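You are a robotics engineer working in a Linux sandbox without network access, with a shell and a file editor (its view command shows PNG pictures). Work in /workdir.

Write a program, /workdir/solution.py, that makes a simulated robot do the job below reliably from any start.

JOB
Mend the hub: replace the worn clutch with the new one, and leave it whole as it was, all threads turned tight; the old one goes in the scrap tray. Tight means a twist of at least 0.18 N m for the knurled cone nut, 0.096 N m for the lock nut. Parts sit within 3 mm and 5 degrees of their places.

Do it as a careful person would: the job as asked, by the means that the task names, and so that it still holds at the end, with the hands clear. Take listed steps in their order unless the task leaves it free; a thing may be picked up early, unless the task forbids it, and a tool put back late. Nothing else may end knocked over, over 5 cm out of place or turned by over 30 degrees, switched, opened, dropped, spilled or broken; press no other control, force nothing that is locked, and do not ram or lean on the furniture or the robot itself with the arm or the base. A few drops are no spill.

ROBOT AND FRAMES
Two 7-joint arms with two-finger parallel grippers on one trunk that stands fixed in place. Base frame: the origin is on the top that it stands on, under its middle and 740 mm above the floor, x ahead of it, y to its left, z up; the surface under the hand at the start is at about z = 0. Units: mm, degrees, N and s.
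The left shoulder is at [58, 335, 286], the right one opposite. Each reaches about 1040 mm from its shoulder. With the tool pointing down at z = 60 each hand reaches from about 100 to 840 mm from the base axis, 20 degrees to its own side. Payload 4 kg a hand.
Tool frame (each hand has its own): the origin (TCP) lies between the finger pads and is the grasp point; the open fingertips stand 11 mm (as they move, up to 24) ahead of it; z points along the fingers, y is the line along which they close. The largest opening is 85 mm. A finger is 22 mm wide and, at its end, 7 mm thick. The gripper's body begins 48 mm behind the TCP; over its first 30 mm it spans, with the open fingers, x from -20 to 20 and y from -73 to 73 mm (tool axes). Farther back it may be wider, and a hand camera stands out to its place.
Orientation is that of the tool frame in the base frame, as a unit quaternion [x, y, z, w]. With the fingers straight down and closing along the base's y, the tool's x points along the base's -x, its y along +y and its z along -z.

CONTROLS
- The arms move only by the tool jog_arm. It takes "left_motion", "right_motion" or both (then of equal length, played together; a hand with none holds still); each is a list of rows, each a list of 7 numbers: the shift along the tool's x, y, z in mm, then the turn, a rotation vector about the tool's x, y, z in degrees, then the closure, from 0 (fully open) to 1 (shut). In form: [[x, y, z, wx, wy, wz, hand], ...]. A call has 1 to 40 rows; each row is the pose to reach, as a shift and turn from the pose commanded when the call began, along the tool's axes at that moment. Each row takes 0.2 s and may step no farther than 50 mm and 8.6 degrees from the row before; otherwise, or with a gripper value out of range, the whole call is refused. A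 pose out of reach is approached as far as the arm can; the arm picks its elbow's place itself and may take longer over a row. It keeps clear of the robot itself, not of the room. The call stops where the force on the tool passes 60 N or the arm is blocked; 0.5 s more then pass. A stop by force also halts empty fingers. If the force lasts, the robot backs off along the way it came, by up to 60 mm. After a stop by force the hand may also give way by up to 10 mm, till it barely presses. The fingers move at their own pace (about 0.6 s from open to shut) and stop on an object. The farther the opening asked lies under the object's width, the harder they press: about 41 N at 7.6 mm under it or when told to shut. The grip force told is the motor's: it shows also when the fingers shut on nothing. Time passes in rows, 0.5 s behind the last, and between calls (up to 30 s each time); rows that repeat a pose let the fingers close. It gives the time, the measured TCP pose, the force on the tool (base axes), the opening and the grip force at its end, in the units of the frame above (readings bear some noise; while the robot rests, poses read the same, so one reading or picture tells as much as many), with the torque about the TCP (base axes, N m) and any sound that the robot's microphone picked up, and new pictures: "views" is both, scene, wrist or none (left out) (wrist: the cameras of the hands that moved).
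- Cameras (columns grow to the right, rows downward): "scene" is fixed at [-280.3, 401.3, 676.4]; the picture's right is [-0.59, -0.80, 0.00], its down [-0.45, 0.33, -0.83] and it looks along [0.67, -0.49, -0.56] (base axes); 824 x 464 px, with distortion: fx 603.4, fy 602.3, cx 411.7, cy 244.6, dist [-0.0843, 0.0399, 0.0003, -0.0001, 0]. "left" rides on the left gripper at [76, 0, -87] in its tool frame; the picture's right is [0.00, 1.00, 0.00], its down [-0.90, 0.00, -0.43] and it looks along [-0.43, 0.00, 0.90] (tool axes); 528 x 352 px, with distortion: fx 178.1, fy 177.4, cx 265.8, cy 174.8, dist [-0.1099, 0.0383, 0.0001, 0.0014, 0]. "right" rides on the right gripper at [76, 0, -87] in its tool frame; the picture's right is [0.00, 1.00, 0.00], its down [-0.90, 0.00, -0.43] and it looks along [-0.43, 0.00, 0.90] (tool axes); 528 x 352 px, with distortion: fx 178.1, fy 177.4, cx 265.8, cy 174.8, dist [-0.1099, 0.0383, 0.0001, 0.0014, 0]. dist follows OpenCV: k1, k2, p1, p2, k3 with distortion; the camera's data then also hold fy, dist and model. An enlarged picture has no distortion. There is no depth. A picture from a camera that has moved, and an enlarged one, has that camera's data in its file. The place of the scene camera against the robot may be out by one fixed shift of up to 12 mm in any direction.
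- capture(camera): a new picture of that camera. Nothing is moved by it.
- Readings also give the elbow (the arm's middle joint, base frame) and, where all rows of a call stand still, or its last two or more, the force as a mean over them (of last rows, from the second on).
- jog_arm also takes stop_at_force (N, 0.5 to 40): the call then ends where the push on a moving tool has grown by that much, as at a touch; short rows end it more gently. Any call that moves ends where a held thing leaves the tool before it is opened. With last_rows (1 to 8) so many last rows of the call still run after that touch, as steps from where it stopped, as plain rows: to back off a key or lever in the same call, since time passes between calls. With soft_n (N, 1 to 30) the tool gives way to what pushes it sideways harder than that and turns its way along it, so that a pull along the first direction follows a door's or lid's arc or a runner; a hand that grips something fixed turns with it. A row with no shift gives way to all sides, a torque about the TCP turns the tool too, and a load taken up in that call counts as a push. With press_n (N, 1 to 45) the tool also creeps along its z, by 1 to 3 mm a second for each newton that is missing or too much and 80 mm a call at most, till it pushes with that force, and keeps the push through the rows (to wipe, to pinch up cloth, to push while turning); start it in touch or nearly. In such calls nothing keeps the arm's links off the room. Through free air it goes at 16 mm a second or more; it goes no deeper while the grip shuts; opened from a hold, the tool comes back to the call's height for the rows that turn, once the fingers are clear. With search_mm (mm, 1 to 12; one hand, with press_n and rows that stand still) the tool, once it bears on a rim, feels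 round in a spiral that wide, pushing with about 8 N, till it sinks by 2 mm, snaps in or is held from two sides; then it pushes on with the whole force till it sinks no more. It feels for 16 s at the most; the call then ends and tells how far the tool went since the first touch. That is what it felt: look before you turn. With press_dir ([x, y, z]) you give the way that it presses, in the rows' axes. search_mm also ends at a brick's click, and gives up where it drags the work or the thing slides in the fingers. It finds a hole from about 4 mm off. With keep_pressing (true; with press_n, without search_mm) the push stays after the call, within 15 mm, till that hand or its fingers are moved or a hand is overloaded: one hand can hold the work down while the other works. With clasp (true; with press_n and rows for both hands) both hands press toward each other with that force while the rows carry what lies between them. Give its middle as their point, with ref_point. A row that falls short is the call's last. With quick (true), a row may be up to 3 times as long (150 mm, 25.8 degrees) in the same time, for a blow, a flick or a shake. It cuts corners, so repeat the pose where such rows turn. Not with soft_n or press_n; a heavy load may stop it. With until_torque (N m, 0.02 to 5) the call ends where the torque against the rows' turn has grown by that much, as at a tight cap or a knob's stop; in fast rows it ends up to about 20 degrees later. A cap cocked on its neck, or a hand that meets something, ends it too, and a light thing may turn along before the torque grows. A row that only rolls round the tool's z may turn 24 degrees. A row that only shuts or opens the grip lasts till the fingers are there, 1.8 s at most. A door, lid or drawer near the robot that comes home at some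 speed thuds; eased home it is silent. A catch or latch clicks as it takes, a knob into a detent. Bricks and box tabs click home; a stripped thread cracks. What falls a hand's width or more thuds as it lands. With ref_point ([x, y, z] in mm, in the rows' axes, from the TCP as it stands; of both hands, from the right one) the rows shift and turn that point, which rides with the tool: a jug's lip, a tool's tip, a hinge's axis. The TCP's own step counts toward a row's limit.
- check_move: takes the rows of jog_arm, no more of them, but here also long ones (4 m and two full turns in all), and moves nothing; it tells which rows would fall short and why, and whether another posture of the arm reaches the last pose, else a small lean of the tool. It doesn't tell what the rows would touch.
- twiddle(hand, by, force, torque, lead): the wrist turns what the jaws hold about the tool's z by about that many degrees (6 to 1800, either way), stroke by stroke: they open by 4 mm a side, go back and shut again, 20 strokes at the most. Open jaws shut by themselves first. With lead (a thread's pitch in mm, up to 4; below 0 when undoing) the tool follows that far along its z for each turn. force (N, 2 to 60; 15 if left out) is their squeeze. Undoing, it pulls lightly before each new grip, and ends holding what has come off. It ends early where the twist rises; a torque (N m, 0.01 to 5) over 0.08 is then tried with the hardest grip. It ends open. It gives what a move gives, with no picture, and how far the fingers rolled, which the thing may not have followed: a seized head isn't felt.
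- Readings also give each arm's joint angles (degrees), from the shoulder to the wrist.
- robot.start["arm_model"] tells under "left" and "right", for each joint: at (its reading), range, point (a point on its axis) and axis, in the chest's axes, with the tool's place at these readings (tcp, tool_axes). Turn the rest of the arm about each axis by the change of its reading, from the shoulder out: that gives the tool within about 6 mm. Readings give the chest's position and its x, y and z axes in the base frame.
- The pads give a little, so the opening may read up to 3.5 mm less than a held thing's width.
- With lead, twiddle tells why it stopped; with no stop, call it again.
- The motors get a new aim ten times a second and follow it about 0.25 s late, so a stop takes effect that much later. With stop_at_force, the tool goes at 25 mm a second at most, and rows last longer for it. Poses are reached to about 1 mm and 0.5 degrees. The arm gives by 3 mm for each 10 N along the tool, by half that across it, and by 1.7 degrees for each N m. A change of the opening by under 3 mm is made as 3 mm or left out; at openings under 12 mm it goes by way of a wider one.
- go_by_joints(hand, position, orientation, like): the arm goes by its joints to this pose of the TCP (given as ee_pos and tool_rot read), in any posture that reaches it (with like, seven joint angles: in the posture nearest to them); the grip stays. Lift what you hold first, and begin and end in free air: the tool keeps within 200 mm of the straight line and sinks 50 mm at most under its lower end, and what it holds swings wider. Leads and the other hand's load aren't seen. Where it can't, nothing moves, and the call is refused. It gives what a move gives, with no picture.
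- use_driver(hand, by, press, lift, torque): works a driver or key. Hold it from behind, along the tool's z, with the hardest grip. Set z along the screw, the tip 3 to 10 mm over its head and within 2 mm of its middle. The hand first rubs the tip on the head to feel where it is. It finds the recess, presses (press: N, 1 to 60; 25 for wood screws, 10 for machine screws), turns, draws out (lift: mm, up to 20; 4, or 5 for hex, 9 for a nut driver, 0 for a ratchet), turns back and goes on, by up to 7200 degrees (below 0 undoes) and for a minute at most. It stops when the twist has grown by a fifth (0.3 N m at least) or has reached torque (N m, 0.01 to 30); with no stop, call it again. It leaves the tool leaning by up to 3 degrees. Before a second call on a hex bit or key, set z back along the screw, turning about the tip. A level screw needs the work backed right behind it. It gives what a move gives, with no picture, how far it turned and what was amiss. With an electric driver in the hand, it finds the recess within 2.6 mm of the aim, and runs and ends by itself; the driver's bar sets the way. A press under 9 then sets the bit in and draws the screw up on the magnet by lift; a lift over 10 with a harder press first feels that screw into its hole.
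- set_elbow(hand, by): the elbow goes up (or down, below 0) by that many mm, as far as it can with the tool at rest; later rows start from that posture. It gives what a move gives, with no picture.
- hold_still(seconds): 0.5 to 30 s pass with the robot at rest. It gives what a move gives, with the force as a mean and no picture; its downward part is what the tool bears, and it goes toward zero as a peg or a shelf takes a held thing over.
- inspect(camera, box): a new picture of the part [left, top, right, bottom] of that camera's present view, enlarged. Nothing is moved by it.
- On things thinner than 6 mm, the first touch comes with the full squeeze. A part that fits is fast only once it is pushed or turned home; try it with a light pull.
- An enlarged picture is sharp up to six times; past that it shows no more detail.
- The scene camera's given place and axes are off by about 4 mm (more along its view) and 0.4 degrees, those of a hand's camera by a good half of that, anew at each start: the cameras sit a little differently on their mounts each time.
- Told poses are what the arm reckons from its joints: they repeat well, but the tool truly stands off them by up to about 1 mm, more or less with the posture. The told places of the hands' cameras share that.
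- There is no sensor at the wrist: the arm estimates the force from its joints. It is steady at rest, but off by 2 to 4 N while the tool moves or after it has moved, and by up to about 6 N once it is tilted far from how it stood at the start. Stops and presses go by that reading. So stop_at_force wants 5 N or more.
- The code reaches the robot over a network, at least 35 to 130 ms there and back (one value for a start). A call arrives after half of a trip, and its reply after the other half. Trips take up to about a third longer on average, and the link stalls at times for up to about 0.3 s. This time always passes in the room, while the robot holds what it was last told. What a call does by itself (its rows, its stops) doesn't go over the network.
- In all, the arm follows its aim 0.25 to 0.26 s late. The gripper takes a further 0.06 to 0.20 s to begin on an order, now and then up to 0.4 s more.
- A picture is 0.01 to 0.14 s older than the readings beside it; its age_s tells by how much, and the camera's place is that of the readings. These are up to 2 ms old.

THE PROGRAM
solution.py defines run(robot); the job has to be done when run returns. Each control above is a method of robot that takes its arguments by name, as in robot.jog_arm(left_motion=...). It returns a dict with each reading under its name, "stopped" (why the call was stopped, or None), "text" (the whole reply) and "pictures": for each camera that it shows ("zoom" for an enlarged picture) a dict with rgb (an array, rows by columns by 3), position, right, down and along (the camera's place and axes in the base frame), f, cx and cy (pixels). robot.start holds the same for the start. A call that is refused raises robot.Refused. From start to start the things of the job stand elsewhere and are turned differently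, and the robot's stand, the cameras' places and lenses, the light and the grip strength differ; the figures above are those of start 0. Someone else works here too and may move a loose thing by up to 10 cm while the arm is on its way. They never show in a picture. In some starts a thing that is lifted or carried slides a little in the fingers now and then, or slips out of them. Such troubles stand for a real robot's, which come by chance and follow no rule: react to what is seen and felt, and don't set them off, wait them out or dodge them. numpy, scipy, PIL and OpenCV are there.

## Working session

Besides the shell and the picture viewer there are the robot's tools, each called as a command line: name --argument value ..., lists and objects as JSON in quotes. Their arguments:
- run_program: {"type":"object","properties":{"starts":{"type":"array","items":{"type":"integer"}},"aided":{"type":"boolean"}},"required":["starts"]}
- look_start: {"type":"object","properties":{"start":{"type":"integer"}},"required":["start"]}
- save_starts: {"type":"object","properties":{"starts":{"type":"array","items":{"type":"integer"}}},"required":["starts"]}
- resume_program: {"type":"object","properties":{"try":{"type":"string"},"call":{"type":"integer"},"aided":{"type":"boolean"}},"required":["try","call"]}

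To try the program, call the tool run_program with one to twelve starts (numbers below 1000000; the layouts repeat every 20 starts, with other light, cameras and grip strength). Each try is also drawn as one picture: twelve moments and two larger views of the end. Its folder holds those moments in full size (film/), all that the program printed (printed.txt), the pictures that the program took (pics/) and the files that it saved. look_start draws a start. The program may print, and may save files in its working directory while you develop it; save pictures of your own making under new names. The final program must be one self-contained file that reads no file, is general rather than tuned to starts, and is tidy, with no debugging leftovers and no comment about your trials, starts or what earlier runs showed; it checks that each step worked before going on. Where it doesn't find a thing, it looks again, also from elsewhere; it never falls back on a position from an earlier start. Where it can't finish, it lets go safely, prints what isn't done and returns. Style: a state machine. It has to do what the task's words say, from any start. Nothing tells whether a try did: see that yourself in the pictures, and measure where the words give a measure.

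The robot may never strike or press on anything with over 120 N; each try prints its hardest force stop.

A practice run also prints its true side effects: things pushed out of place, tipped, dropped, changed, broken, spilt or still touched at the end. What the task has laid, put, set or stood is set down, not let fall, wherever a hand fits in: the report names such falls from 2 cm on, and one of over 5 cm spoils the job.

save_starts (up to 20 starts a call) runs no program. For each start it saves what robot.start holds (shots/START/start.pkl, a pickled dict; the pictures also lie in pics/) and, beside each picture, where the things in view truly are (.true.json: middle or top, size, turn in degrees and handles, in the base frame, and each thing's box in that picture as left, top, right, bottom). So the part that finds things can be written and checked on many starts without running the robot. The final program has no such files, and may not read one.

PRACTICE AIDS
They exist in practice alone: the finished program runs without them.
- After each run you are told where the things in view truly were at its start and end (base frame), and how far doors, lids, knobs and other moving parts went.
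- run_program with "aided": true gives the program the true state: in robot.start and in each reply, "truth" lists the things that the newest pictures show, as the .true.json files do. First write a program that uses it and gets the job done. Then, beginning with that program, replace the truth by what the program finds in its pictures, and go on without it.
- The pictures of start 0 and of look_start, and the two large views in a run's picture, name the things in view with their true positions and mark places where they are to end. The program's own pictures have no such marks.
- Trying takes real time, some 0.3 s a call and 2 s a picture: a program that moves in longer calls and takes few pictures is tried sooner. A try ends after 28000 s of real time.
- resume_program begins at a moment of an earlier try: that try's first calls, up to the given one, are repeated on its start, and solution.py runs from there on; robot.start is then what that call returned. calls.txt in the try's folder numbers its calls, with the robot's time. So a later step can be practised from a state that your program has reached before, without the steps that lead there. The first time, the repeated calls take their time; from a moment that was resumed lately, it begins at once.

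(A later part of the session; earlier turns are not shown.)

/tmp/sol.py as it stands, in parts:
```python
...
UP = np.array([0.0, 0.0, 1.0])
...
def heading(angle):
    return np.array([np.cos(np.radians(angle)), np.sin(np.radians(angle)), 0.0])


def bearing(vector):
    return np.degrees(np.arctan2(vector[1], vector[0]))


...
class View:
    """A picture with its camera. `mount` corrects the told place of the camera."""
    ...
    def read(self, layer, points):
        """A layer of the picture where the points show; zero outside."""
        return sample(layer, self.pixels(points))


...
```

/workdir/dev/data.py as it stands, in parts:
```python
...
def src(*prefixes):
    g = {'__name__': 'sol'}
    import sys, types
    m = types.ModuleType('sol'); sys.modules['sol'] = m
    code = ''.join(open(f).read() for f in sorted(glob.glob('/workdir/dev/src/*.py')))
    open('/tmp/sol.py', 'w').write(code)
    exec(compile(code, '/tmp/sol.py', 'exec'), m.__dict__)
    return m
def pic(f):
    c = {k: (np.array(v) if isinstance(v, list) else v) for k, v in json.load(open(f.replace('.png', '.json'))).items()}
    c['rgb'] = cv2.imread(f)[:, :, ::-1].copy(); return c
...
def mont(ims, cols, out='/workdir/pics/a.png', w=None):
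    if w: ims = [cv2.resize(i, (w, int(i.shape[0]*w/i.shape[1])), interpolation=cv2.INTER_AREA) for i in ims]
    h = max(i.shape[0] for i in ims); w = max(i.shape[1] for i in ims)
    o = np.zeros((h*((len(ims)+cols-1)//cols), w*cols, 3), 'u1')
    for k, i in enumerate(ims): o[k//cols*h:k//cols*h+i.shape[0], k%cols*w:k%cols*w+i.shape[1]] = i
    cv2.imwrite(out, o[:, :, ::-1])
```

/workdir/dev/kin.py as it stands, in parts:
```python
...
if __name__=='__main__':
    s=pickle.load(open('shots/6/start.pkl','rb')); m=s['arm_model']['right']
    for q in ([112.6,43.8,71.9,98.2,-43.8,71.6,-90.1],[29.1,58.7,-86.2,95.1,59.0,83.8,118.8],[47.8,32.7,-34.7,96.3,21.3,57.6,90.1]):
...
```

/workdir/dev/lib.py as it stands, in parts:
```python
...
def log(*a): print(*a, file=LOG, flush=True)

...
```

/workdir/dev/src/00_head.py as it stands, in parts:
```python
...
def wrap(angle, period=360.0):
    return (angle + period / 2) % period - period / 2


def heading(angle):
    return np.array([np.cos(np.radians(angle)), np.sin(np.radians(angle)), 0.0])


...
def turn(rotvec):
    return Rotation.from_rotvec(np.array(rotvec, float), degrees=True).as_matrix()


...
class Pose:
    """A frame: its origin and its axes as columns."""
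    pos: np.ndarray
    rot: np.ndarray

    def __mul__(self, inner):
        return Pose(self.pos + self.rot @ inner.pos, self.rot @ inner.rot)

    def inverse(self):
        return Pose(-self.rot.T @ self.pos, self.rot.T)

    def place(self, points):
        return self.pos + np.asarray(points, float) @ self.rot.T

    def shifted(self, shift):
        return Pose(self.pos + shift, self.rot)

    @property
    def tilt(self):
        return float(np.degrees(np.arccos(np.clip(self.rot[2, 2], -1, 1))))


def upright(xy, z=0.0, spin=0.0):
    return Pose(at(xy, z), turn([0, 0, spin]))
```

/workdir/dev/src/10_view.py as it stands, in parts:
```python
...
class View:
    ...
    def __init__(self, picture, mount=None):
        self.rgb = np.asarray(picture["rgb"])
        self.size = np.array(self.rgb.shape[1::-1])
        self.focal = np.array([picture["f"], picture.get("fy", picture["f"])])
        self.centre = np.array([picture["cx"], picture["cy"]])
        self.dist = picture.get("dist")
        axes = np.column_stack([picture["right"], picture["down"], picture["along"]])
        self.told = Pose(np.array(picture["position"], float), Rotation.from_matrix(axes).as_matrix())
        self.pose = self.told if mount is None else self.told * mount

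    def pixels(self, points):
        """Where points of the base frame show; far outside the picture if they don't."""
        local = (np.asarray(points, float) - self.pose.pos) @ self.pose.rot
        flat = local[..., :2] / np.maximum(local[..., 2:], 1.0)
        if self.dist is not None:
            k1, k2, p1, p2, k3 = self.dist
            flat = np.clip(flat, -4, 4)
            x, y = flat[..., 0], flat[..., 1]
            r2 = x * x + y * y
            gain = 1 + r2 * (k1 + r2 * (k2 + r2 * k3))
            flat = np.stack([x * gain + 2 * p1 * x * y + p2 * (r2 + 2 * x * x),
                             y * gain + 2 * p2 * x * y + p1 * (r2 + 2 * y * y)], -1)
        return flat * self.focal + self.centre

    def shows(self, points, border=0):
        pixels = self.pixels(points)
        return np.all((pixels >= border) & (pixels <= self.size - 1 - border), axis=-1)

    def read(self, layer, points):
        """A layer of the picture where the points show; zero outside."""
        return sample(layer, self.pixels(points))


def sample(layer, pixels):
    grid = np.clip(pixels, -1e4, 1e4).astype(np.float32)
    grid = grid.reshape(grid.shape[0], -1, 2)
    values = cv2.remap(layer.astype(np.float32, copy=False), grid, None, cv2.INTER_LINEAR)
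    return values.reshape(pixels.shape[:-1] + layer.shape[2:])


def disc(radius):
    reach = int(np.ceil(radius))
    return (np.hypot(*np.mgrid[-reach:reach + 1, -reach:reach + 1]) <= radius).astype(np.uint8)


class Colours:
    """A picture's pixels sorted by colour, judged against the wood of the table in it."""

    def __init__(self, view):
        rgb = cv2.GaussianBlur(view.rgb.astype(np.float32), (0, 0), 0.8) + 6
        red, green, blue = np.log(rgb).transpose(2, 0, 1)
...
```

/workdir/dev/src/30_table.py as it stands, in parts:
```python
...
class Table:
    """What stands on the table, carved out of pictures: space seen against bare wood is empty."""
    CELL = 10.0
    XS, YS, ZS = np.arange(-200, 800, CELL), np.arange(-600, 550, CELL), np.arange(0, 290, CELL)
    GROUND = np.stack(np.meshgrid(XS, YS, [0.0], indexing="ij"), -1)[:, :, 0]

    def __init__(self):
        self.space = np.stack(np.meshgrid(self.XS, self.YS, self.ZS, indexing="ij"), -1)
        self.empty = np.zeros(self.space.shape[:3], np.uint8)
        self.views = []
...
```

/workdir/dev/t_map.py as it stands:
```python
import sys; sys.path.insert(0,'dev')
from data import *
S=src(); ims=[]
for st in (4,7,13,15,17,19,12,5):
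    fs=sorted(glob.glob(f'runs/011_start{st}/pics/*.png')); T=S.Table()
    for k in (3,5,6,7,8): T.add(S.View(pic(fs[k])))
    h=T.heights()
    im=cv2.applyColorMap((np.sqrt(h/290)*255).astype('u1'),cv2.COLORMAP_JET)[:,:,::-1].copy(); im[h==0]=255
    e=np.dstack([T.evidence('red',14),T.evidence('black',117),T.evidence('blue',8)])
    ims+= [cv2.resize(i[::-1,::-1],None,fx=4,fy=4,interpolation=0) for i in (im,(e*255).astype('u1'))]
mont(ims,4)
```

View /workdir/pics/a.png

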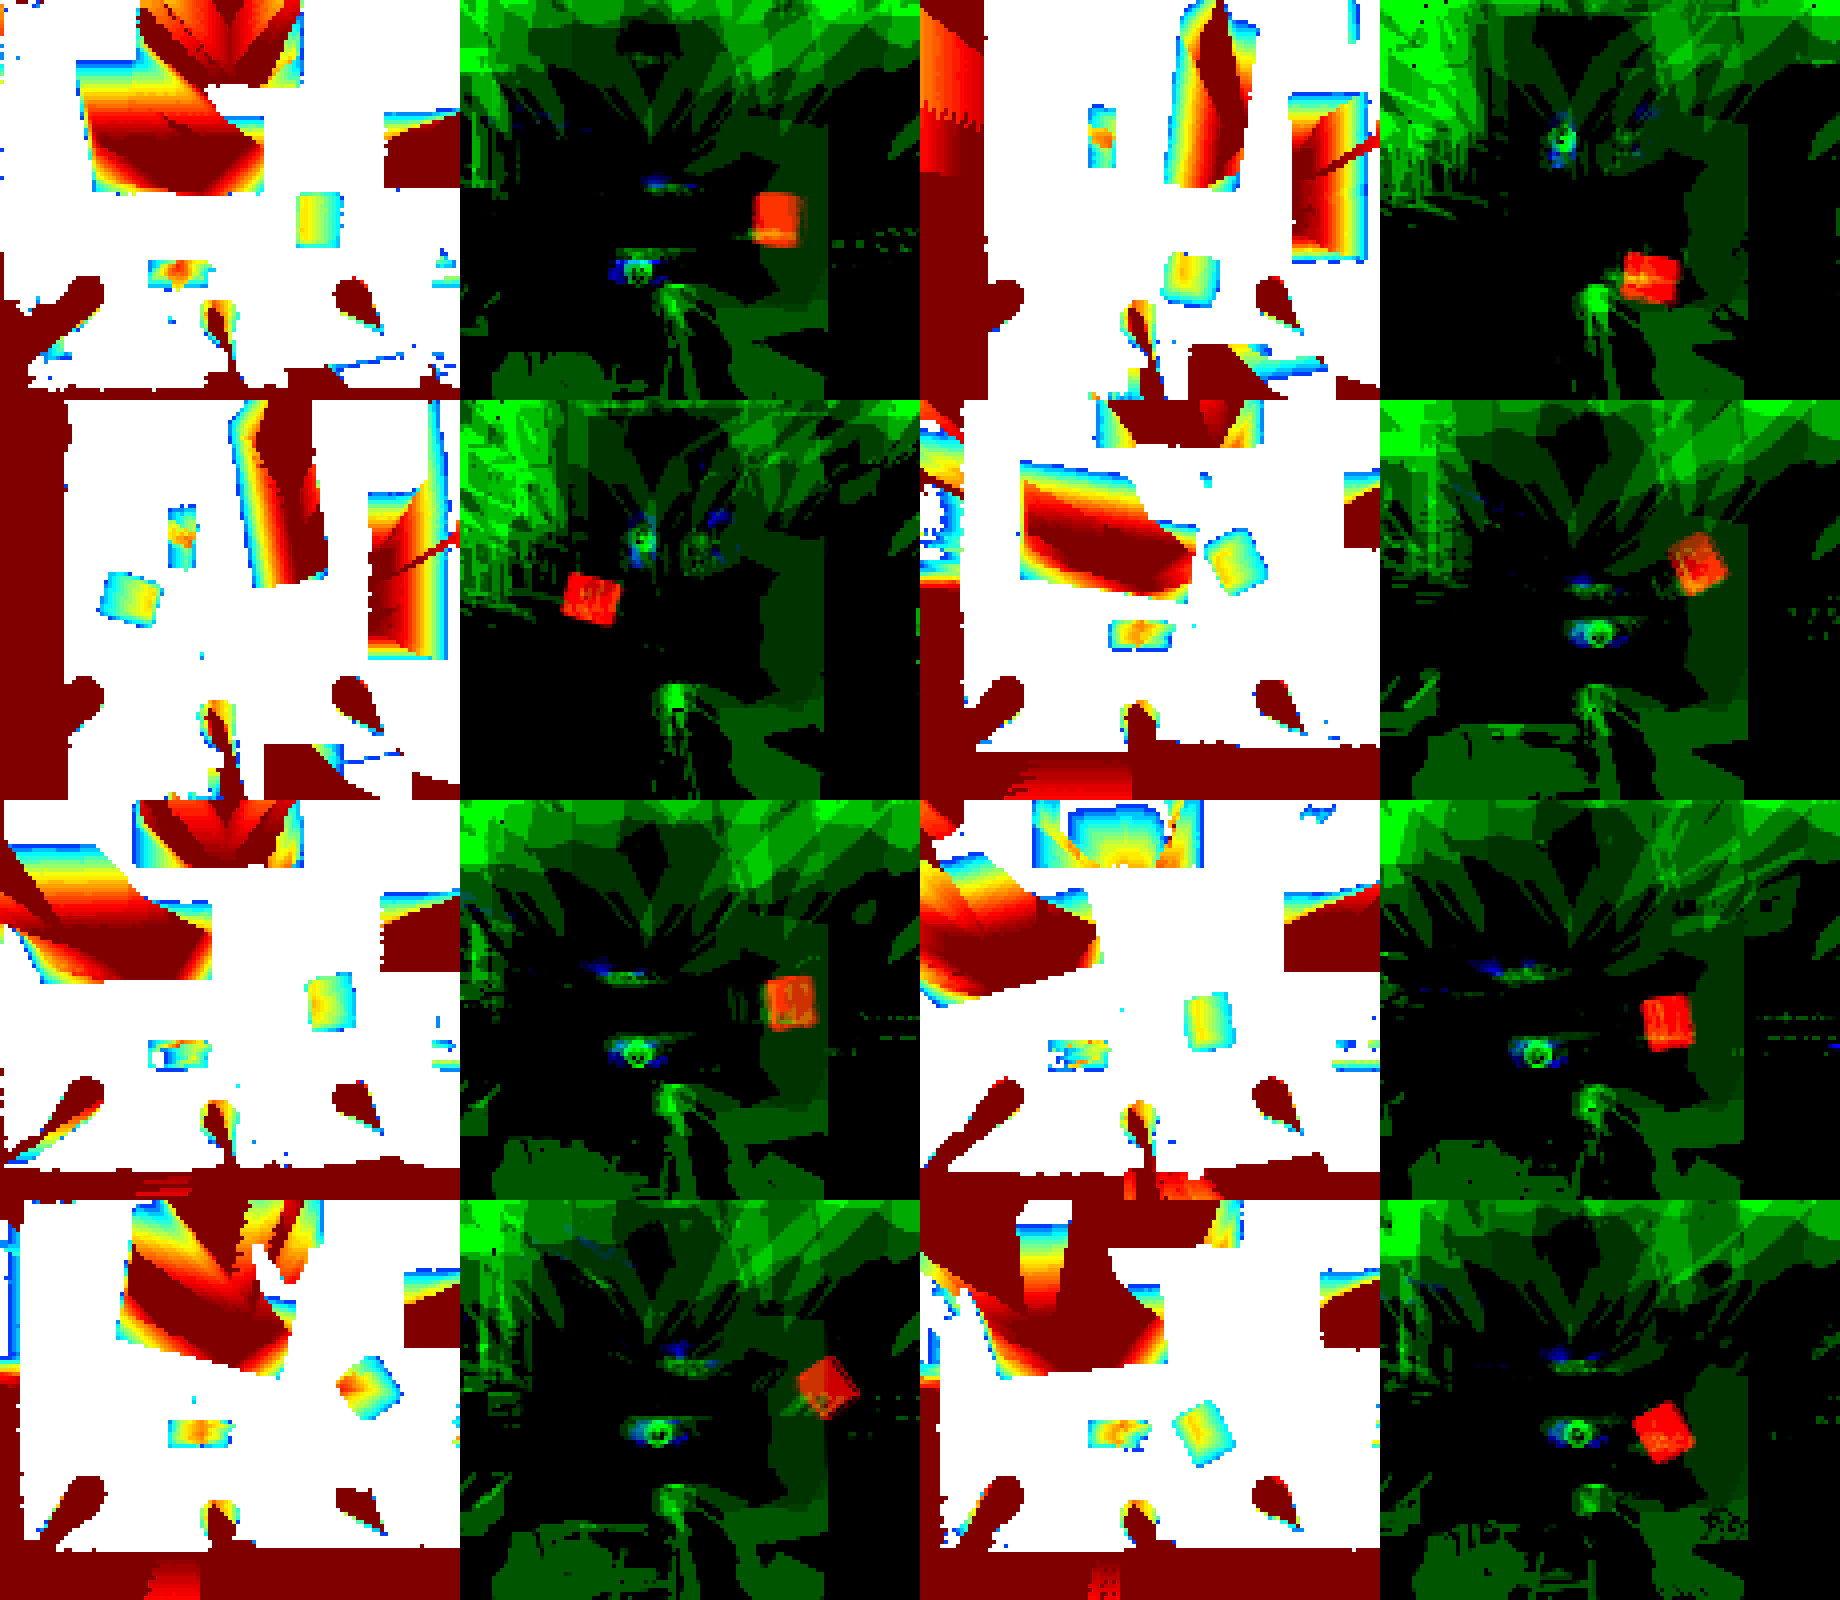

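```bash
cd /workdir
python3 - <<'E'
import sys; sys.path.insert(0,'dev')
from data import *
fs=['runs/011_start4/pics/023_zoom.png','runs/007_start6/pics/100_zoom.png','runs/007_start6/pics/123_zoom.png','runs/008_start6/pics/154_zoom.png','runs/008_start6/pics/144_zoom.png','runs/007_start6/pics/084_zoom.png']
ims=[cv2.resize(pic(f)['rgb'][:, 88:440],None,fx=1.8,fy=1.8,interpolation=cv2.INTER_CUBIC) for f in fs]
mont(ims,3)
print(open(fs[0].replace('.png','.json')).read())
s=pickle.load(open('shots/6/start.pkl','rb')); print(s.keys()); print({k:v for k,v in s['pictures']['right'].items() if k!='rgb'}); print(s['arm_model']['right'])
E
```

```text
{"position": [109.9, 167.2, 275.9], "right": [1.0, 0.0017, 0.0028], "down": [0.0003, -0.9047, 0.4262], "along": [0.0032, -0.4262, -0.9047], "f": 723.7, "cx": 263.3, "cy": 161.5, "age_s": 0.045}
dict_keys(['stopped', 'text', 't', 'left_ee_pos', 'left_tool_rot', 'left_force', 'left_torque', 'left_width', 'left_grip_force', 'left_joint angles', 'left_elbow', 'right_ee_pos', 'right_tool_rot', 'right_force', 'right_torque', 'right_width', 'right_grip_force', 'right_joint angles', 'right_elbow', 'chest position', 'chest axes', 'pictures', 'arm_model'])
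{'position': array([ 274.5, -134.7,  494.9]), 'right': array([-0.,  1.,  0.]), 'down': array([0.9 , 0.  , 0.43]), 'along': array([ 0.43,  0.  , -0.9 ]), 'f': 178.1, 'cx': 265.8, 'cy': 174.8, 'fy': 177.4, 'dist': array([-0.11,  0.04,  0.  ,  0.  ,  0.  ]), 'model': 'radial', 'age_s': 0.016}
{'at': [9.09, 6.31, -28.38, 82.06, 3.09, 92.28, 142.91], 'range': [[-175.0, 175.0], [-126.0, 126.0], [-175.0, 175.0], [2.0, 145.0], [-175.0, 175.0], [-117.0, 117.0], [-175.0, 175.0]], 'point': [[60.0, -330.0, -128.3], [60.8, -335.3, 0.0], [84.7, -338.0, 209.1], [103.7, -329.2, 418.6], [265.7, -198.3, 427.6], [349.9, -134.1, 432.0], [350.2, -134.0, 264.5]], 'axis': [[0.0, 0.0, 1.0], [-0.1579, 0.9875, 0.0], [-0.1085, -0.0174, -0.9939], [-0.6055, 0.7941, 0.0522], [-0.7958, -0.6041, -0.0416], [-0.6045, 0.7966, -0.0016], [-0.0024, 0.0003, 1.0]], 'slides': [False, False, False, False, False, False, False], 'tcp': [350.5, -134.1, 122.5], 'tool_axes': [[-1.0, -0.0018, -0.0024], [-0.0018, 1.0, -0.0003], [0.0024, -0.0003, -1.0]]}
```

View /workdir/pics/a.png

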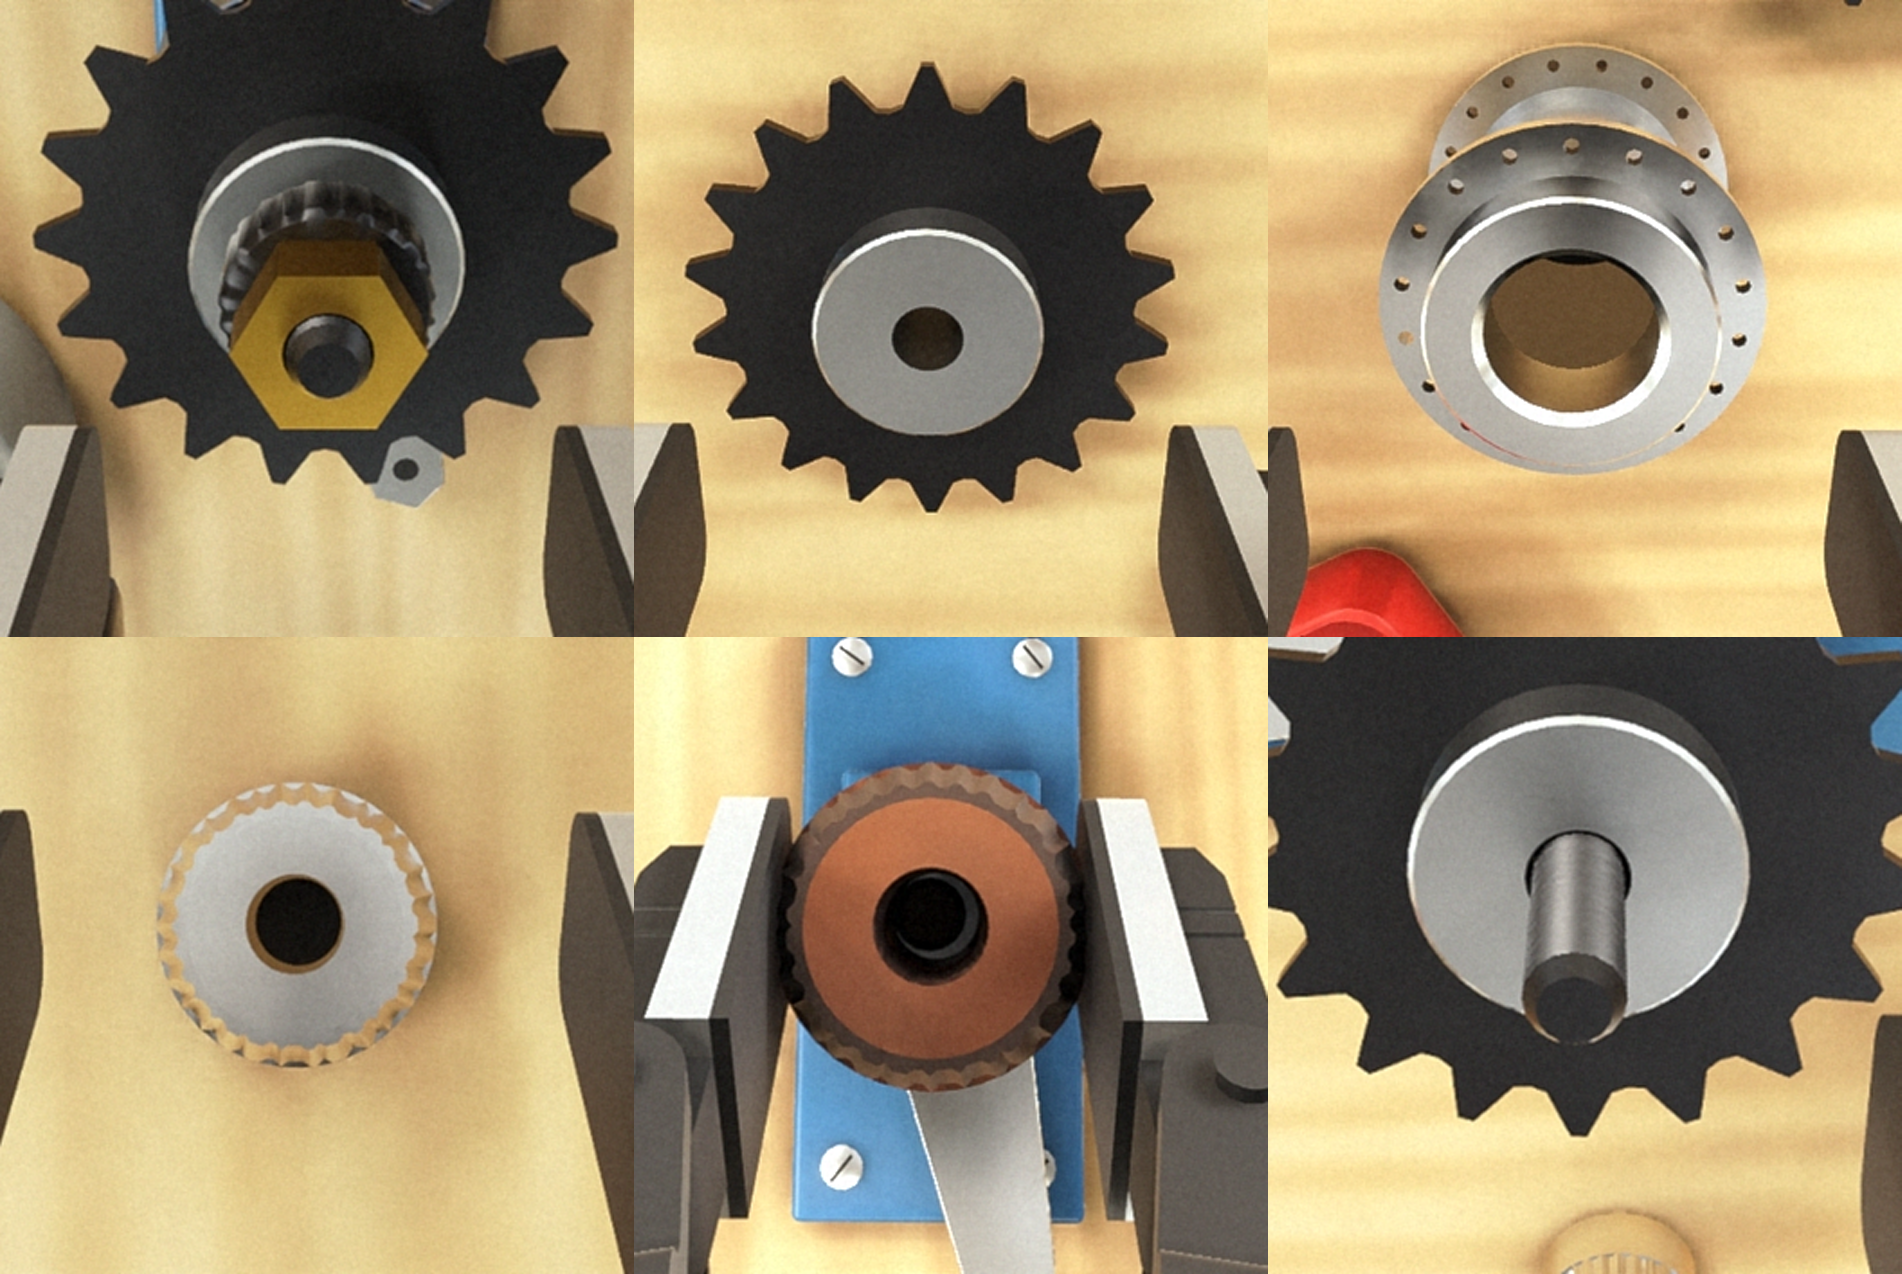

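```bash
cd /workdir; cat > dev/src/20_fit.py <<'E'
# ---------------------------------------------------------------- shapes and their edges in pictures

@dataclass(frozen=True)
class Section:
    """A slice of a turned part. `form` lists (angle, share of the radius) for one period."""
    bottom: float
    top: float
    radius: float
    top_radius: float = None
    form: tuple = ()

    def radius_at(self, height, angle):
        radius = np.interp(height, [self.bottom, self.top], [self.radius, self.top_radius or self.radius])
        if not self.form:
            return radius + 0 * angle
        angles, shares = np.transpose(self.form)
        return radius * np.interp(angle % angles[-1], angles, shares)


class Shape:
    """A turned part standing on its foot: sections of its outside and of its bore."""

    def __init__(self, outside, bore=()):
        self.outside, self.bore = outside, bore
        self.height = max(section.top for section in outside)
        self.radius = max(section.radius for section in outside)
        self.period = max((section.form[-1][0] for section in outside if section.form), default=0)
        rims = {}
        for section in (*outside, *bore):
            for height in (section.bottom, section.top):
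                rims[height, float(section.radius_at(height, 0.0))] = self.rim(section, height)
        self.points, self.tangents = (np.concatenate(arrays) for arrays in zip(*rims.values()))

    @staticmethod
    def rim(section, height):
        count = 216 if len(section.form) > 20 or section.radius > 35 else 12 * round(2 + section.radius / 4)
        angles = (np.arange(count) + 0.5) * 360 / count
        before, after = (section.radius_at(height, a)[:, None] * heading(a) for a in (angles - 0.2, angles + 0.2))
        return (before + after) / 2 + height * UP, unit(after - before)

    def holds(self, points):
        """Which of the points lie in the metal."""
        height, radius = points[..., 2], np.hypot(points[..., 0], points[..., 1])
        angle = np.degrees(np.arctan2(points[..., 1], points[..., 0]))
        inside = np.zeros(height.shape, bool)
        for section in self.outside:
            inside |= ((height >= section.bottom) & (height <= section.top)
                       & (radius < section.radius_at(height, angle) - 0.1))
        for section in self.bore:
            inside &= ((height < section.bottom) | (height > section.top)
                       | (radius > section.radius_at(height, angle) + 0.1))
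        return inside

    def hides(self, points, eye):
        steps = np.concatenate([np.arange(0.7, 6, 1.0), np.arange(7, 80, 2.5)])
        return self.holds(points[:, None] + unit(eye - points)[:, None] * steps[:, None]).any(axis=1)

    def edges(self, eye):
        """Points and tangents of the rims and outlines that show from `eye`."""
        points, tangents = [self.points], [self.tangents]
        span = np.hypot(eye[0], eye[1])
        for section in self.outside:
            if section.period:
                continue
            heights = np.arange(section.bottom + 1, section.top - 0.5, 2.0)
            slope = ((section.top_radius or section.radius) - section.radius) / (section.top - section.bottom)
            cosine = (section.radius + slope * (eye[2] - section.bottom)) / max(span, 1e-6)
            if abs(cosine) < 1:
                for side in (-1, 1):
                    out = heading(bearing(eye) + side * np.degrees(np.arccos(cosine)))
                    points.append(section.radius_at(heights, 0.0)[:, None] * out + heights[:, None] * UP)
                    tangents.append(np.tile(unit(UP + slope * out), (len(heights), 1)))
        points, tangents = np.concatenate(points), np.concatenate(tangents)
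        shown = ~self.hides(points, eye)
        return points[shown], tangents[shown]


E
python3 - <<'E'
import sys; sys.path.insert(0,'dev')
from data import *
S=src()
# unwrap teeth / rims by back-projection on planes, to read the dimensions
def plane(f,xy,z,half,res=0.1):
    v=S.View(pic(f)); g=np.arange(-half,half,res); P=np.stack(np.meshgrid(g+xy[0],-g+xy[1],[float(z)]),-1)[:,:,0]
    return v.read(v.rgb,P).astype('u1')
a=plane('runs/007_start6/pics/100_zoom.png',(179,-122),21.5,45)
b=plane('runs/007_start6/pics/123_zoom.png',(259,-171),74,45)
for im in (a,b):
    for k in range(0,900,50): im[k,:,2]=255; im[:,k,2]=255
mont([a,b],2)
E
```

```text
(no output)
```

View /workdir/pics/a.png

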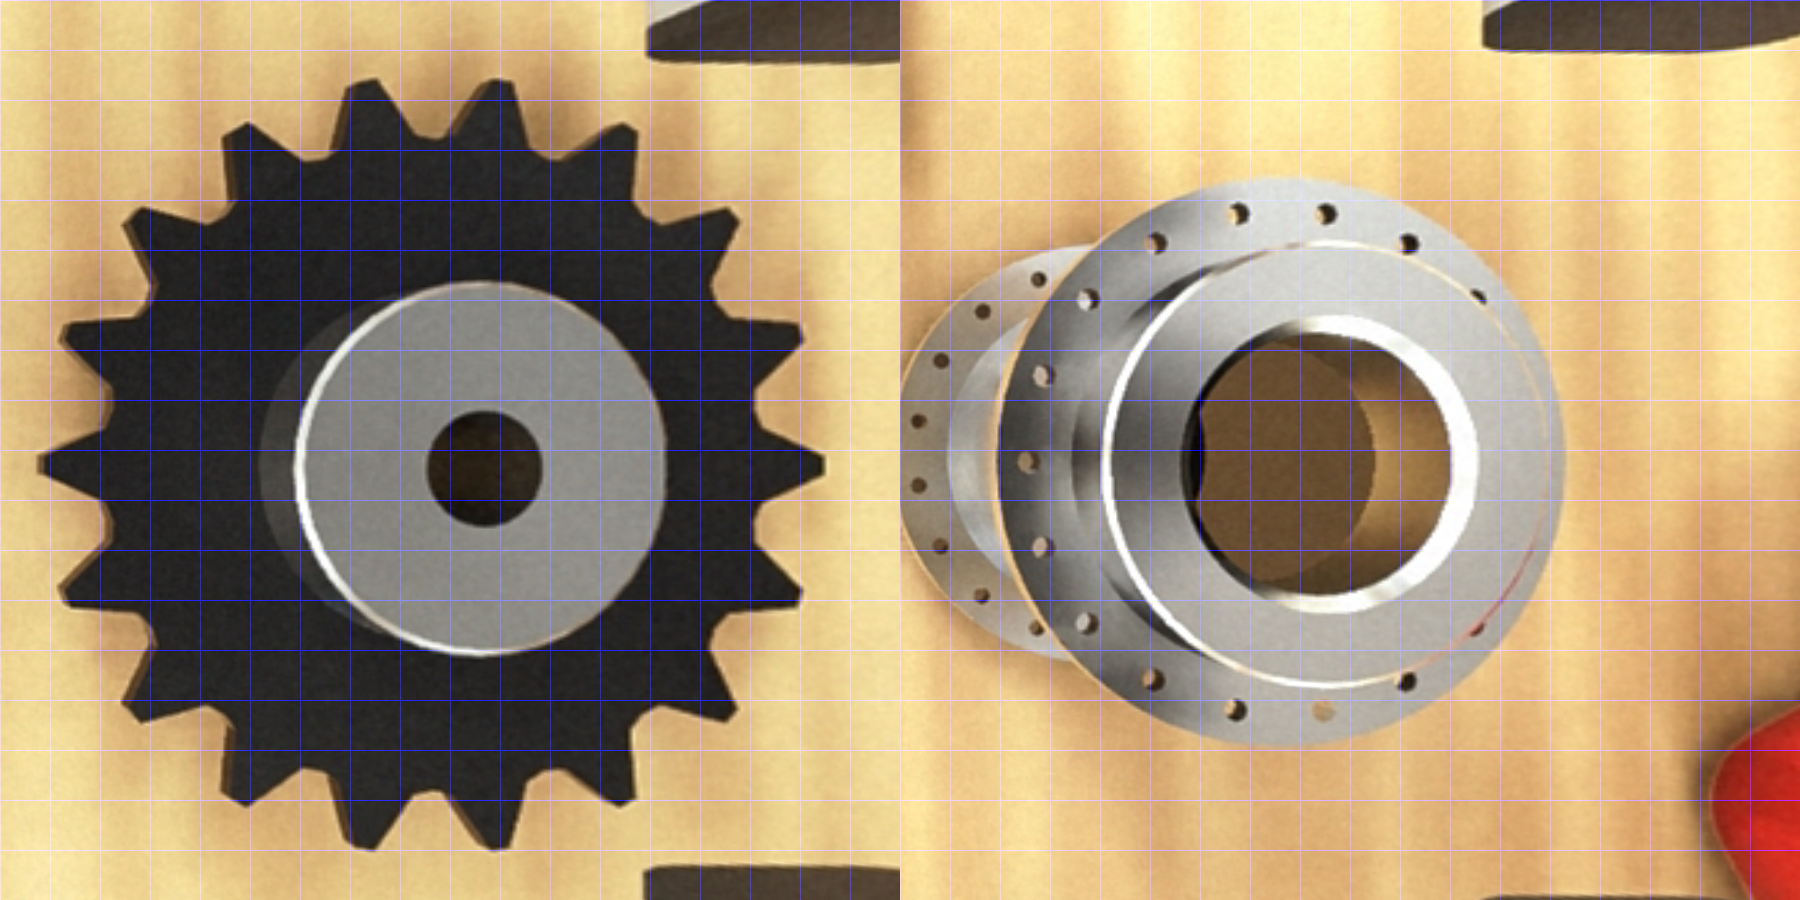

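```bash
cd /workdir; python3 - <<'E'
import re
s=open('dev/src/00_head.py').read()
s=s.replace('''    return np.array([np.cos(np.radians(angle)), np.sin(np.radians(angle)), 0.0])
''','''    angle = np.radians(angle)
    return np.stack([np.cos(angle), np.sin(angle), 0 * angle], -1)


def unit(vectors):
    return vectors / np.maximum(np.linalg.norm(vectors, axis=-1, keepdims=True), 1e-9)
''')
s=s.replace('''    @property
    def tilt(self):''','''    def varied(self, change):
        """Shifted and turned in its own axes by six numbers."""
        return self * Pose(np.array(change[:3], float), turn(change[3:]))

    @property
    def axis(self):
        return self.rot[:, 2]

    @property
    def tilt(self):''')
open('dev/src/00_head.py','w').write(s)
s=open('dev/src/10_view.py').read()
s=s.replace('''    def pixels(self, points):
        """Where points of the base frame show; far outside the picture if they don't."""
        local = (np.asarray(points, float) - self.pose.pos) @ self.pose.rot
        flat''','''        self.covered = np.zeros(self.rgb.shape[:2], np.uint8)
        self.tensors = {}

    def pixels(self, points):
        """Where points of the base frame show; far outside the picture if they don't."""
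        return self.project((np.asarray(points, float) - self.pose.pos) @ self.pose.rot)

    def project(self, local):
        flat''')
s=s.replace("self.told * mount\n\n        self.covered","self.told * mount\n        self.covered")
s=s.replace('''        return sample(layer, self.pixels(points))
''','''        return sample(layer, self.pixels(points))

    def scale(self, point):
        """Pixels per mm at a point."""
        return self.focal[0] / max((point - self.pose.pos) @ self.pose.axis, 1.0)

    def cover(self, corners):
        """Mark the pixels behind a convex body as of no use."""
        hull = cv2.convexHull(np.clip(self.pixels(corners), -1e4, 1e4).astype(np.int32))
        cv2.fillConvexPoly(self.covered, hull, 1)

    def tensor(self, blur):
        """Per pixel the squared colour gradient: its size, and its way as a doubled angle."""
        if blur not in self.tensors:
            shade = cv2.GaussianBlur(np.log(self.rgb.astype(np.float32) + 30), (0, 0), blur)
            gx, gy = (cv2.Sobel(shade, cv2.CV_32F, *way) * blur / 8 for way in ((1, 0), (0, 1)))
            self.tensors[blur] = np.dstack([(gx * gx + gy * gy).sum(2), (gx * gx - gy * gy).sum(2),
                                            (2 * gx * gy).sum(2)])
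        return self.tensors[blur]
''')
open('dev/src/10_view.py','w').write(s)
E
cat > dev/src/20_fit.py <<'E'
# ---------------------------------------------------------------- shapes and their edges in pictures

@dataclass(frozen=True)
class Section:
    """A slice of a turned part; `sides` is 6 for a hexagon, more for teeth, 0 if it is round."""
    bottom: float
    top: float
    radius: float
    taper: float = 0.0
    sides: int = 0

    def radius_at(self, height, angle):
        radius = self.radius + self.taper * (height - self.bottom)
        if not self.sides:
            return radius + 0 * angle
        off = np.abs(wrap(angle, 360 / self.sides))
        if self.sides == 6:
            return radius / np.cos(np.radians(off))
        return radius * np.interp(off * self.sides / 180, [0.13, 0.78, 1.0], [1.0, 0.845, 0.835])

    def rim(self, height):
        count = 12 * self.sides or 12 * round(2 + self.radius / 4)
        angles = (np.arange(count) + 0.5) * 360 / count
        before, after = (self.radius_at(height, a)[:, None] * heading(a) for a in (angles - 0.1, angles + 0.1))
        return (before + after) / 2 + height * UP, unit(after - before)

    def outline(self, eye):
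        """The two lines where the sight from `eye` grazes a round section."""
        cosine = self.radius_at(eye[2], 0.0) / max(np.hypot(eye[0], eye[1]), 1e-6)
        if self.sides or abs(cosine) >= 1:
            return []
        heights = np.arange(self.bottom + 1, self.top - 0.5, 2.0)[:, None]
        outs = [heading(bearing(eye) + side * np.degrees(np.arccos(cosine))) for side in (-1, 1)]
        return [(self.radius_at(heights, 0.0) * out + heights * UP, 0 * heights + unit(UP + self.taper * out))
                for out in outs]


class Shape:
    """A turned part standing on its foot, given by sections of its outside and of its bore."""

    def __init__(self, outside, bore=()):
        self.outside, self.bore = outside, bore
        self.height = max(section.top for section in outside)
        self.radius = max(section.radius for section in outside)
        self.sides = max(section.sides for section in outside)
        self.rims = list({(height, round(section.radius_at(height, 0.0), 1)): section.rim(height)
                          for section in (*outside, *bore) for height in (section.bottom, section.top)}.values())

    def contains(self, points):
        height, radius = points[..., 2], np.hypot(points[..., 0], points[..., 1])
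        angle = np.degrees(np.arctan2(points[..., 1], points[..., 0]))
        inside = np.zeros(height.shape, bool)
        for section in self.outside:
            inside |= ((height >= section.bottom) & (height <= section.top)
                       & (radius < section.radius_at(height, angle) - 0.05))
        for section in self.bore:
            inside &= ((height < section.bottom) | (height > section.top)
                       | (radius > section.radius_at(height, angle) + 0.05))
        return inside

    def hides(self, points, eye):
        steps = np.concatenate([np.arange(0.4, 6, 0.8), np.arange(7, 90, 2.0)])
        return self.contains(points[:, None] + unit(eye - points)[:, None] * steps[:, None]).any(axis=1)

    def edges(self, eye):
        """Points and tangents of the rims and outlines that show from `eye`."""
        lines = self.rims + [line for section in self.outside for line in section.outline(eye)]
        points, tangents = (np.concatenate(arrays) for arrays in zip(*lines))
        shown = ~self.hides(points, eye)
        return points[shown], tangents[shown]


class Sighting:
    """The edges that a shape should show in a view. `blinds` are other (shape, pose) in the way."""

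    def __init__(self, view, shape, pose, blinds=()):
        self.view = view
        points, tangents = shape.edges(pose.inverse().place(view.pose.pos))
        placed = pose.place(points)
        shown = view.shows(placed, 3) & (view.read(view.covered, placed) == 0)
        for other, where in blinds:
            back = where.inverse()
            shown &= ~other.hides(back.place(placed), back.place(view.pose.pos))
        self.points, self.tangents = points[shown], tangents[shown]

    def pixels(self, pose):
        return self.view.pixels(pose.place(self.points))

    def normals(self, pose):
        along = unit(self.view.pixels(pose.place(self.points + 0.1 * self.tangents)) - self.pixels(pose))
        return along[:, ::-1] * [1, -1]

    def response(self, pixels, normals, blur):
        """The gradient across each edge, and how clearly it is an edge of that way (up to 1)."""
        size, first, second = np.moveaxis(sample(self.view.tensor(blur), pixels), -1, 0)
        nx, ny = normals.T
        aligned = first * (nx * nx - ny * ny) + second * 2 * nx * ny
        return np.sqrt(np.maximum(size + aligned, 0) / 2), aligned / (size + 0.03 ** 2)

    def scores(self, pose, shifts, blur):
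        """How well the edges match with the pose shifted by each of `shifts`."""
        if len(self.points) < 12:
            return np.zeros(len(shifts))
        pixels = self.view.pixels(pose.place(self.points) + shifts[:, None])
        return self.response(pixels, self.normals(pose), blur)[1].mean(axis=1)

    def match(self, pose, reach):
        """The nearest edge of the picture for each point: its pixel, normal and clearness."""
        pixels, normals = self.pixels(pose), self.normals(pose)
        offsets = np.arange(-reach - 0.5, reach + 0.6, 0.5)
        across, clear = self.response(pixels + offsets[:, None, None] * normals, normals, 1.0)
        before, middle, after = across[:-2], across[1:-1], across[2:]
        merit = ((middle > before) & (middle >= after)) * np.clip(clear[1:-1], 0, 1)
        best = np.argmax(merit * middle ** 0.3 * np.exp(-(offsets[1:-1, None] / reach) ** 2), axis=0)
        before, middle, after, merit = (a[best, np.arange(len(best))] for a in (before, middle, after, merit))
        offset = offsets[1:-1][best] + 0.25 * (after - before) / np.maximum(2 * middle - before - after, 1e-9)
        return pixels + np.where(merit > 0, offset, 0)[:, None] * normals, normals, merit


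def fit(sightings, poses, spread, reaches=(6, 4, 2.5, 2)):
    """Find the numbers with which `poses(numbers)` puts each sighting's edges on its picture's.

    `spread` is how far each number may be from zero. Gives the numbers and each sighting's match.
    """
    numbers, spread = np.zeros(len(spread)), np.array(spread, float)
    if min(len(sighting.points) for sighting in sightings) < 12:
        return numbers, np.zeros(len(sightings))
    for reach in reaches:
        matches = [sighting.match(pose, reach) for sighting, pose in zip(sightings, poses(numbers))]
        targets, normals, merits = (np.concatenate(arrays) for arrays in zip(*matches))

        def misses(trial):
            pixels = np.concatenate([s.pixels(pose) for s, pose in zip(sightings, poses(trial))])
            return ((pixels - targets) * normals).sum(axis=1)

        miss = misses(numbers)
        slopes = np.column_stack([(misses(numbers + 0.01 * way) - miss) / 0.01 for way in np.eye(len(spread))])
        step = np.zeros(len(spread))
        for _ in range(6):
            weights = 0.1 * merits / (1 + ((miss + slopes @ step) / (0.35 * reach)) ** 2)
            step = -np.linalg.solve(slopes.T * weights @ slopes + np.diag(spread ** -2),
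                                    slopes.T * weights @ miss + numbers * spread ** -2)
        numbers = numbers + step
    agreed = merits * np.exp(-(misses(numbers) / 1.5) ** 2)
    ends = np.cumsum([len(sighting.points) for sighting in sightings])[:-1]
    return numbers, np.array([share.mean() for share in np.split(agreed, ends)])


def spots(reach, step):
    """Level shifts on a grid within a circle."""
    line = np.arange(-np.ceil(reach / step), np.ceil(reach / step) + 1) * step
    grid = np.stack(np.meshgrid(line, line, [0.0]), -1).reshape(-1, 3)
    return grid[np.linalg.norm(grid, axis=1) <= reach + step / 2]


def search(view, shape, guesses, reach, blinds=()):
    """The best match of a shape near any of the guessed poses, shifted on the level."""
    scale = view.scale(guesses[0].pos)
    blur = max(1.0, round(scale * min(1.0, shape.radius / 15)) * 0.5)
    shifts = spots(reach, 1.6 * blur / scale)
    best, best_score = guesses[0], -1.0
    for guess in guesses:
        sighting = Sighting(view, shape, guess, blinds)
        if shape.sides > 6:
            sighting.points, sighting.tangents = sighting.points[::2], sighting.tangents[::2]
        scores = sighting.scores(guess, shifts, blur)
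        if scores.max() > best_score:
            best, best_score = guess.shifted(shifts[scores.argmax()]), scores.max()
    return best, best_score


def spins(shape, pose):
    """The pose turned about its axis in steps, if the shape has corners that tell them apart."""
    count = 8 if shape.sides else 1
    return [pose.varied([0, 0, 0, 0, 0, 360 / max(shape.sides, 1) * k / count]) for k in range(count)]


def refine(view, shape, guess, spread, blinds=()):
    """The pose near `guess` that fits best, with its match. `spread`: shifts and turns, base axes."""
    middle = guess.place(shape.height / 2 * UP)

    def poses(numbers):
        rot = turn(numbers[3:])
        return [Pose(middle + numbers[:3] + rot @ (guess.pos - middle), rot @ guess.rot)]

    numbers, match = fit([Sighting(view, shape, guess, blinds)], poses, spread)
    return poses(numbers)[0], float(match[0])


E
cat > dev/src/25_parts.py <<'E'
# ---------------------------------------------------------------- the hub's parts

AXLE_SHAPE = Shape([Section(0, 152.5, 4.5), Section(152.5, 154, 4.5, taper=-1)])
LOCK_SHAPE = Shape([Section(0, 10, 9.5, sides=6)], [Section(0, 10, 5.0)])
CONE_SHAPE = Shape([Section(0, 1.3, 9.25), Section(1.3, 12, 12.6)], [Section(0, 12, 5.0)])
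SPROCKET_SHAPE = Shape([Section(0, 15, 12.75), Section(15, 18.5, 21), Section(18.5, 21.5, 38.6, sides=18),
                        Section(21.5, 31.6, 17.5)], [Section(0, 32, 5.5)])
SHELL_SHAPE = Shape([Section(0, 6, 22.5), Section(6, 9, 30.5), Section(9, 61, 21.5), Section(61, 64, 30.5),
                     Section(64, 73.6, 22.5)],
                    [Section(0, 58, 18.5), Section(58, 72.5, 13.5), Section(72.5, 74, 13.5, taper=1)])
CLUTCH_SHAPE = Shape([Section(0, 13, 16.3), Section(13, 24, 16.3, taper=-0.28)], [Section(0, 24, 5.5)])


E
cat >> dev/data.py <<'E'
def draw(S, view, shape, pose, im=None, k=2, col=(0,255,0), blinds=()):
    if im is None: im = cv2.resize(view.rgb, None, fx=k, fy=k, interpolation=cv2.INTER_CUBIC)
    s = S.Sighting(view, shape, pose, blinds)
    if len(s.points):
        _,_,m = s.match(pose, 2)
        for u,q in zip(s.pixels(pose), m): cv2.circle(im, tuple(int(round(v*16)) for v in (u+0.5)*k-0.5), 20, col if q>0.5 else (255,0,255), -1, cv2.LINE_AA, 4)
    return im
E
cat > dev/t_fit.py <<'E'
import sys, time; sys.path.insert(0,'dev')
from data import *
S=src(); ims=[]
H=(210,100)
for f,sh,xy,z in [('runs/007_start6/pics/100_zoom.png',S.SPROCKET_SHAPE,(179,-122),0),('runs/007_start6/pics/123_zoom.png',S.SHELL_SHAPE,(259,-171),0),('runs/008_start6/pics/154_zoom.png',S.CLUTCH_SHAPE,(368,107),0),
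   ('runs/011_start4/pics/023_zoom.png',S.LOCK_SHAPE,(110,100),140),('runs/007_start6/pics/105_zoom.png',S.SHELL_SHAPE,H,37),('runs/007_start6/pics/130_zoom.png',S.CLUTCH_SHAPE,H,67)]:
    t=time.time(); v=S.View(pic(f))
    p,sc=S.search(v,sh,S.spins(sh,S.upright(xy,z)),12)
    p2,m=S.refine(v,sh,p,[3,3,2,1,1,5]); print(p.pos,round(sc,2),p2.pos,round(p2.tilt,1),round(m,2),round(time.time()-t,2))
    ims.append(draw(S,v,sh,p2)[:,200:-200])
mont(ims,3)
E
python3 dev/t_fit.py
```

```text
[ 177.46 -123.54    0.  ] 0.86 [ 177.25 -123.44    0.15] 0.4 0.65 0.14
[ 257.17 -171.92    0.  ] 0.74 [ 257.06 -172.01   -0.35] 0.3 0.69 0.06
[365.04 109.96   0.  ] 0.65 [364.92 109.59   2.13] 0.2 0.51 0.04
[111.51 100.   140.  ] 0.84 [111.68  99.95 139.6 ] 0.1 0.8 0.14
[207.32  99.11  37.  ] 0.6 [207.05  99.42  37.4 ] 0.4 0.58 0.05
[208.12  99.06  67.  ] 0.7 [207.31  98.98  67.59] 0.2 0.5 0.03
```

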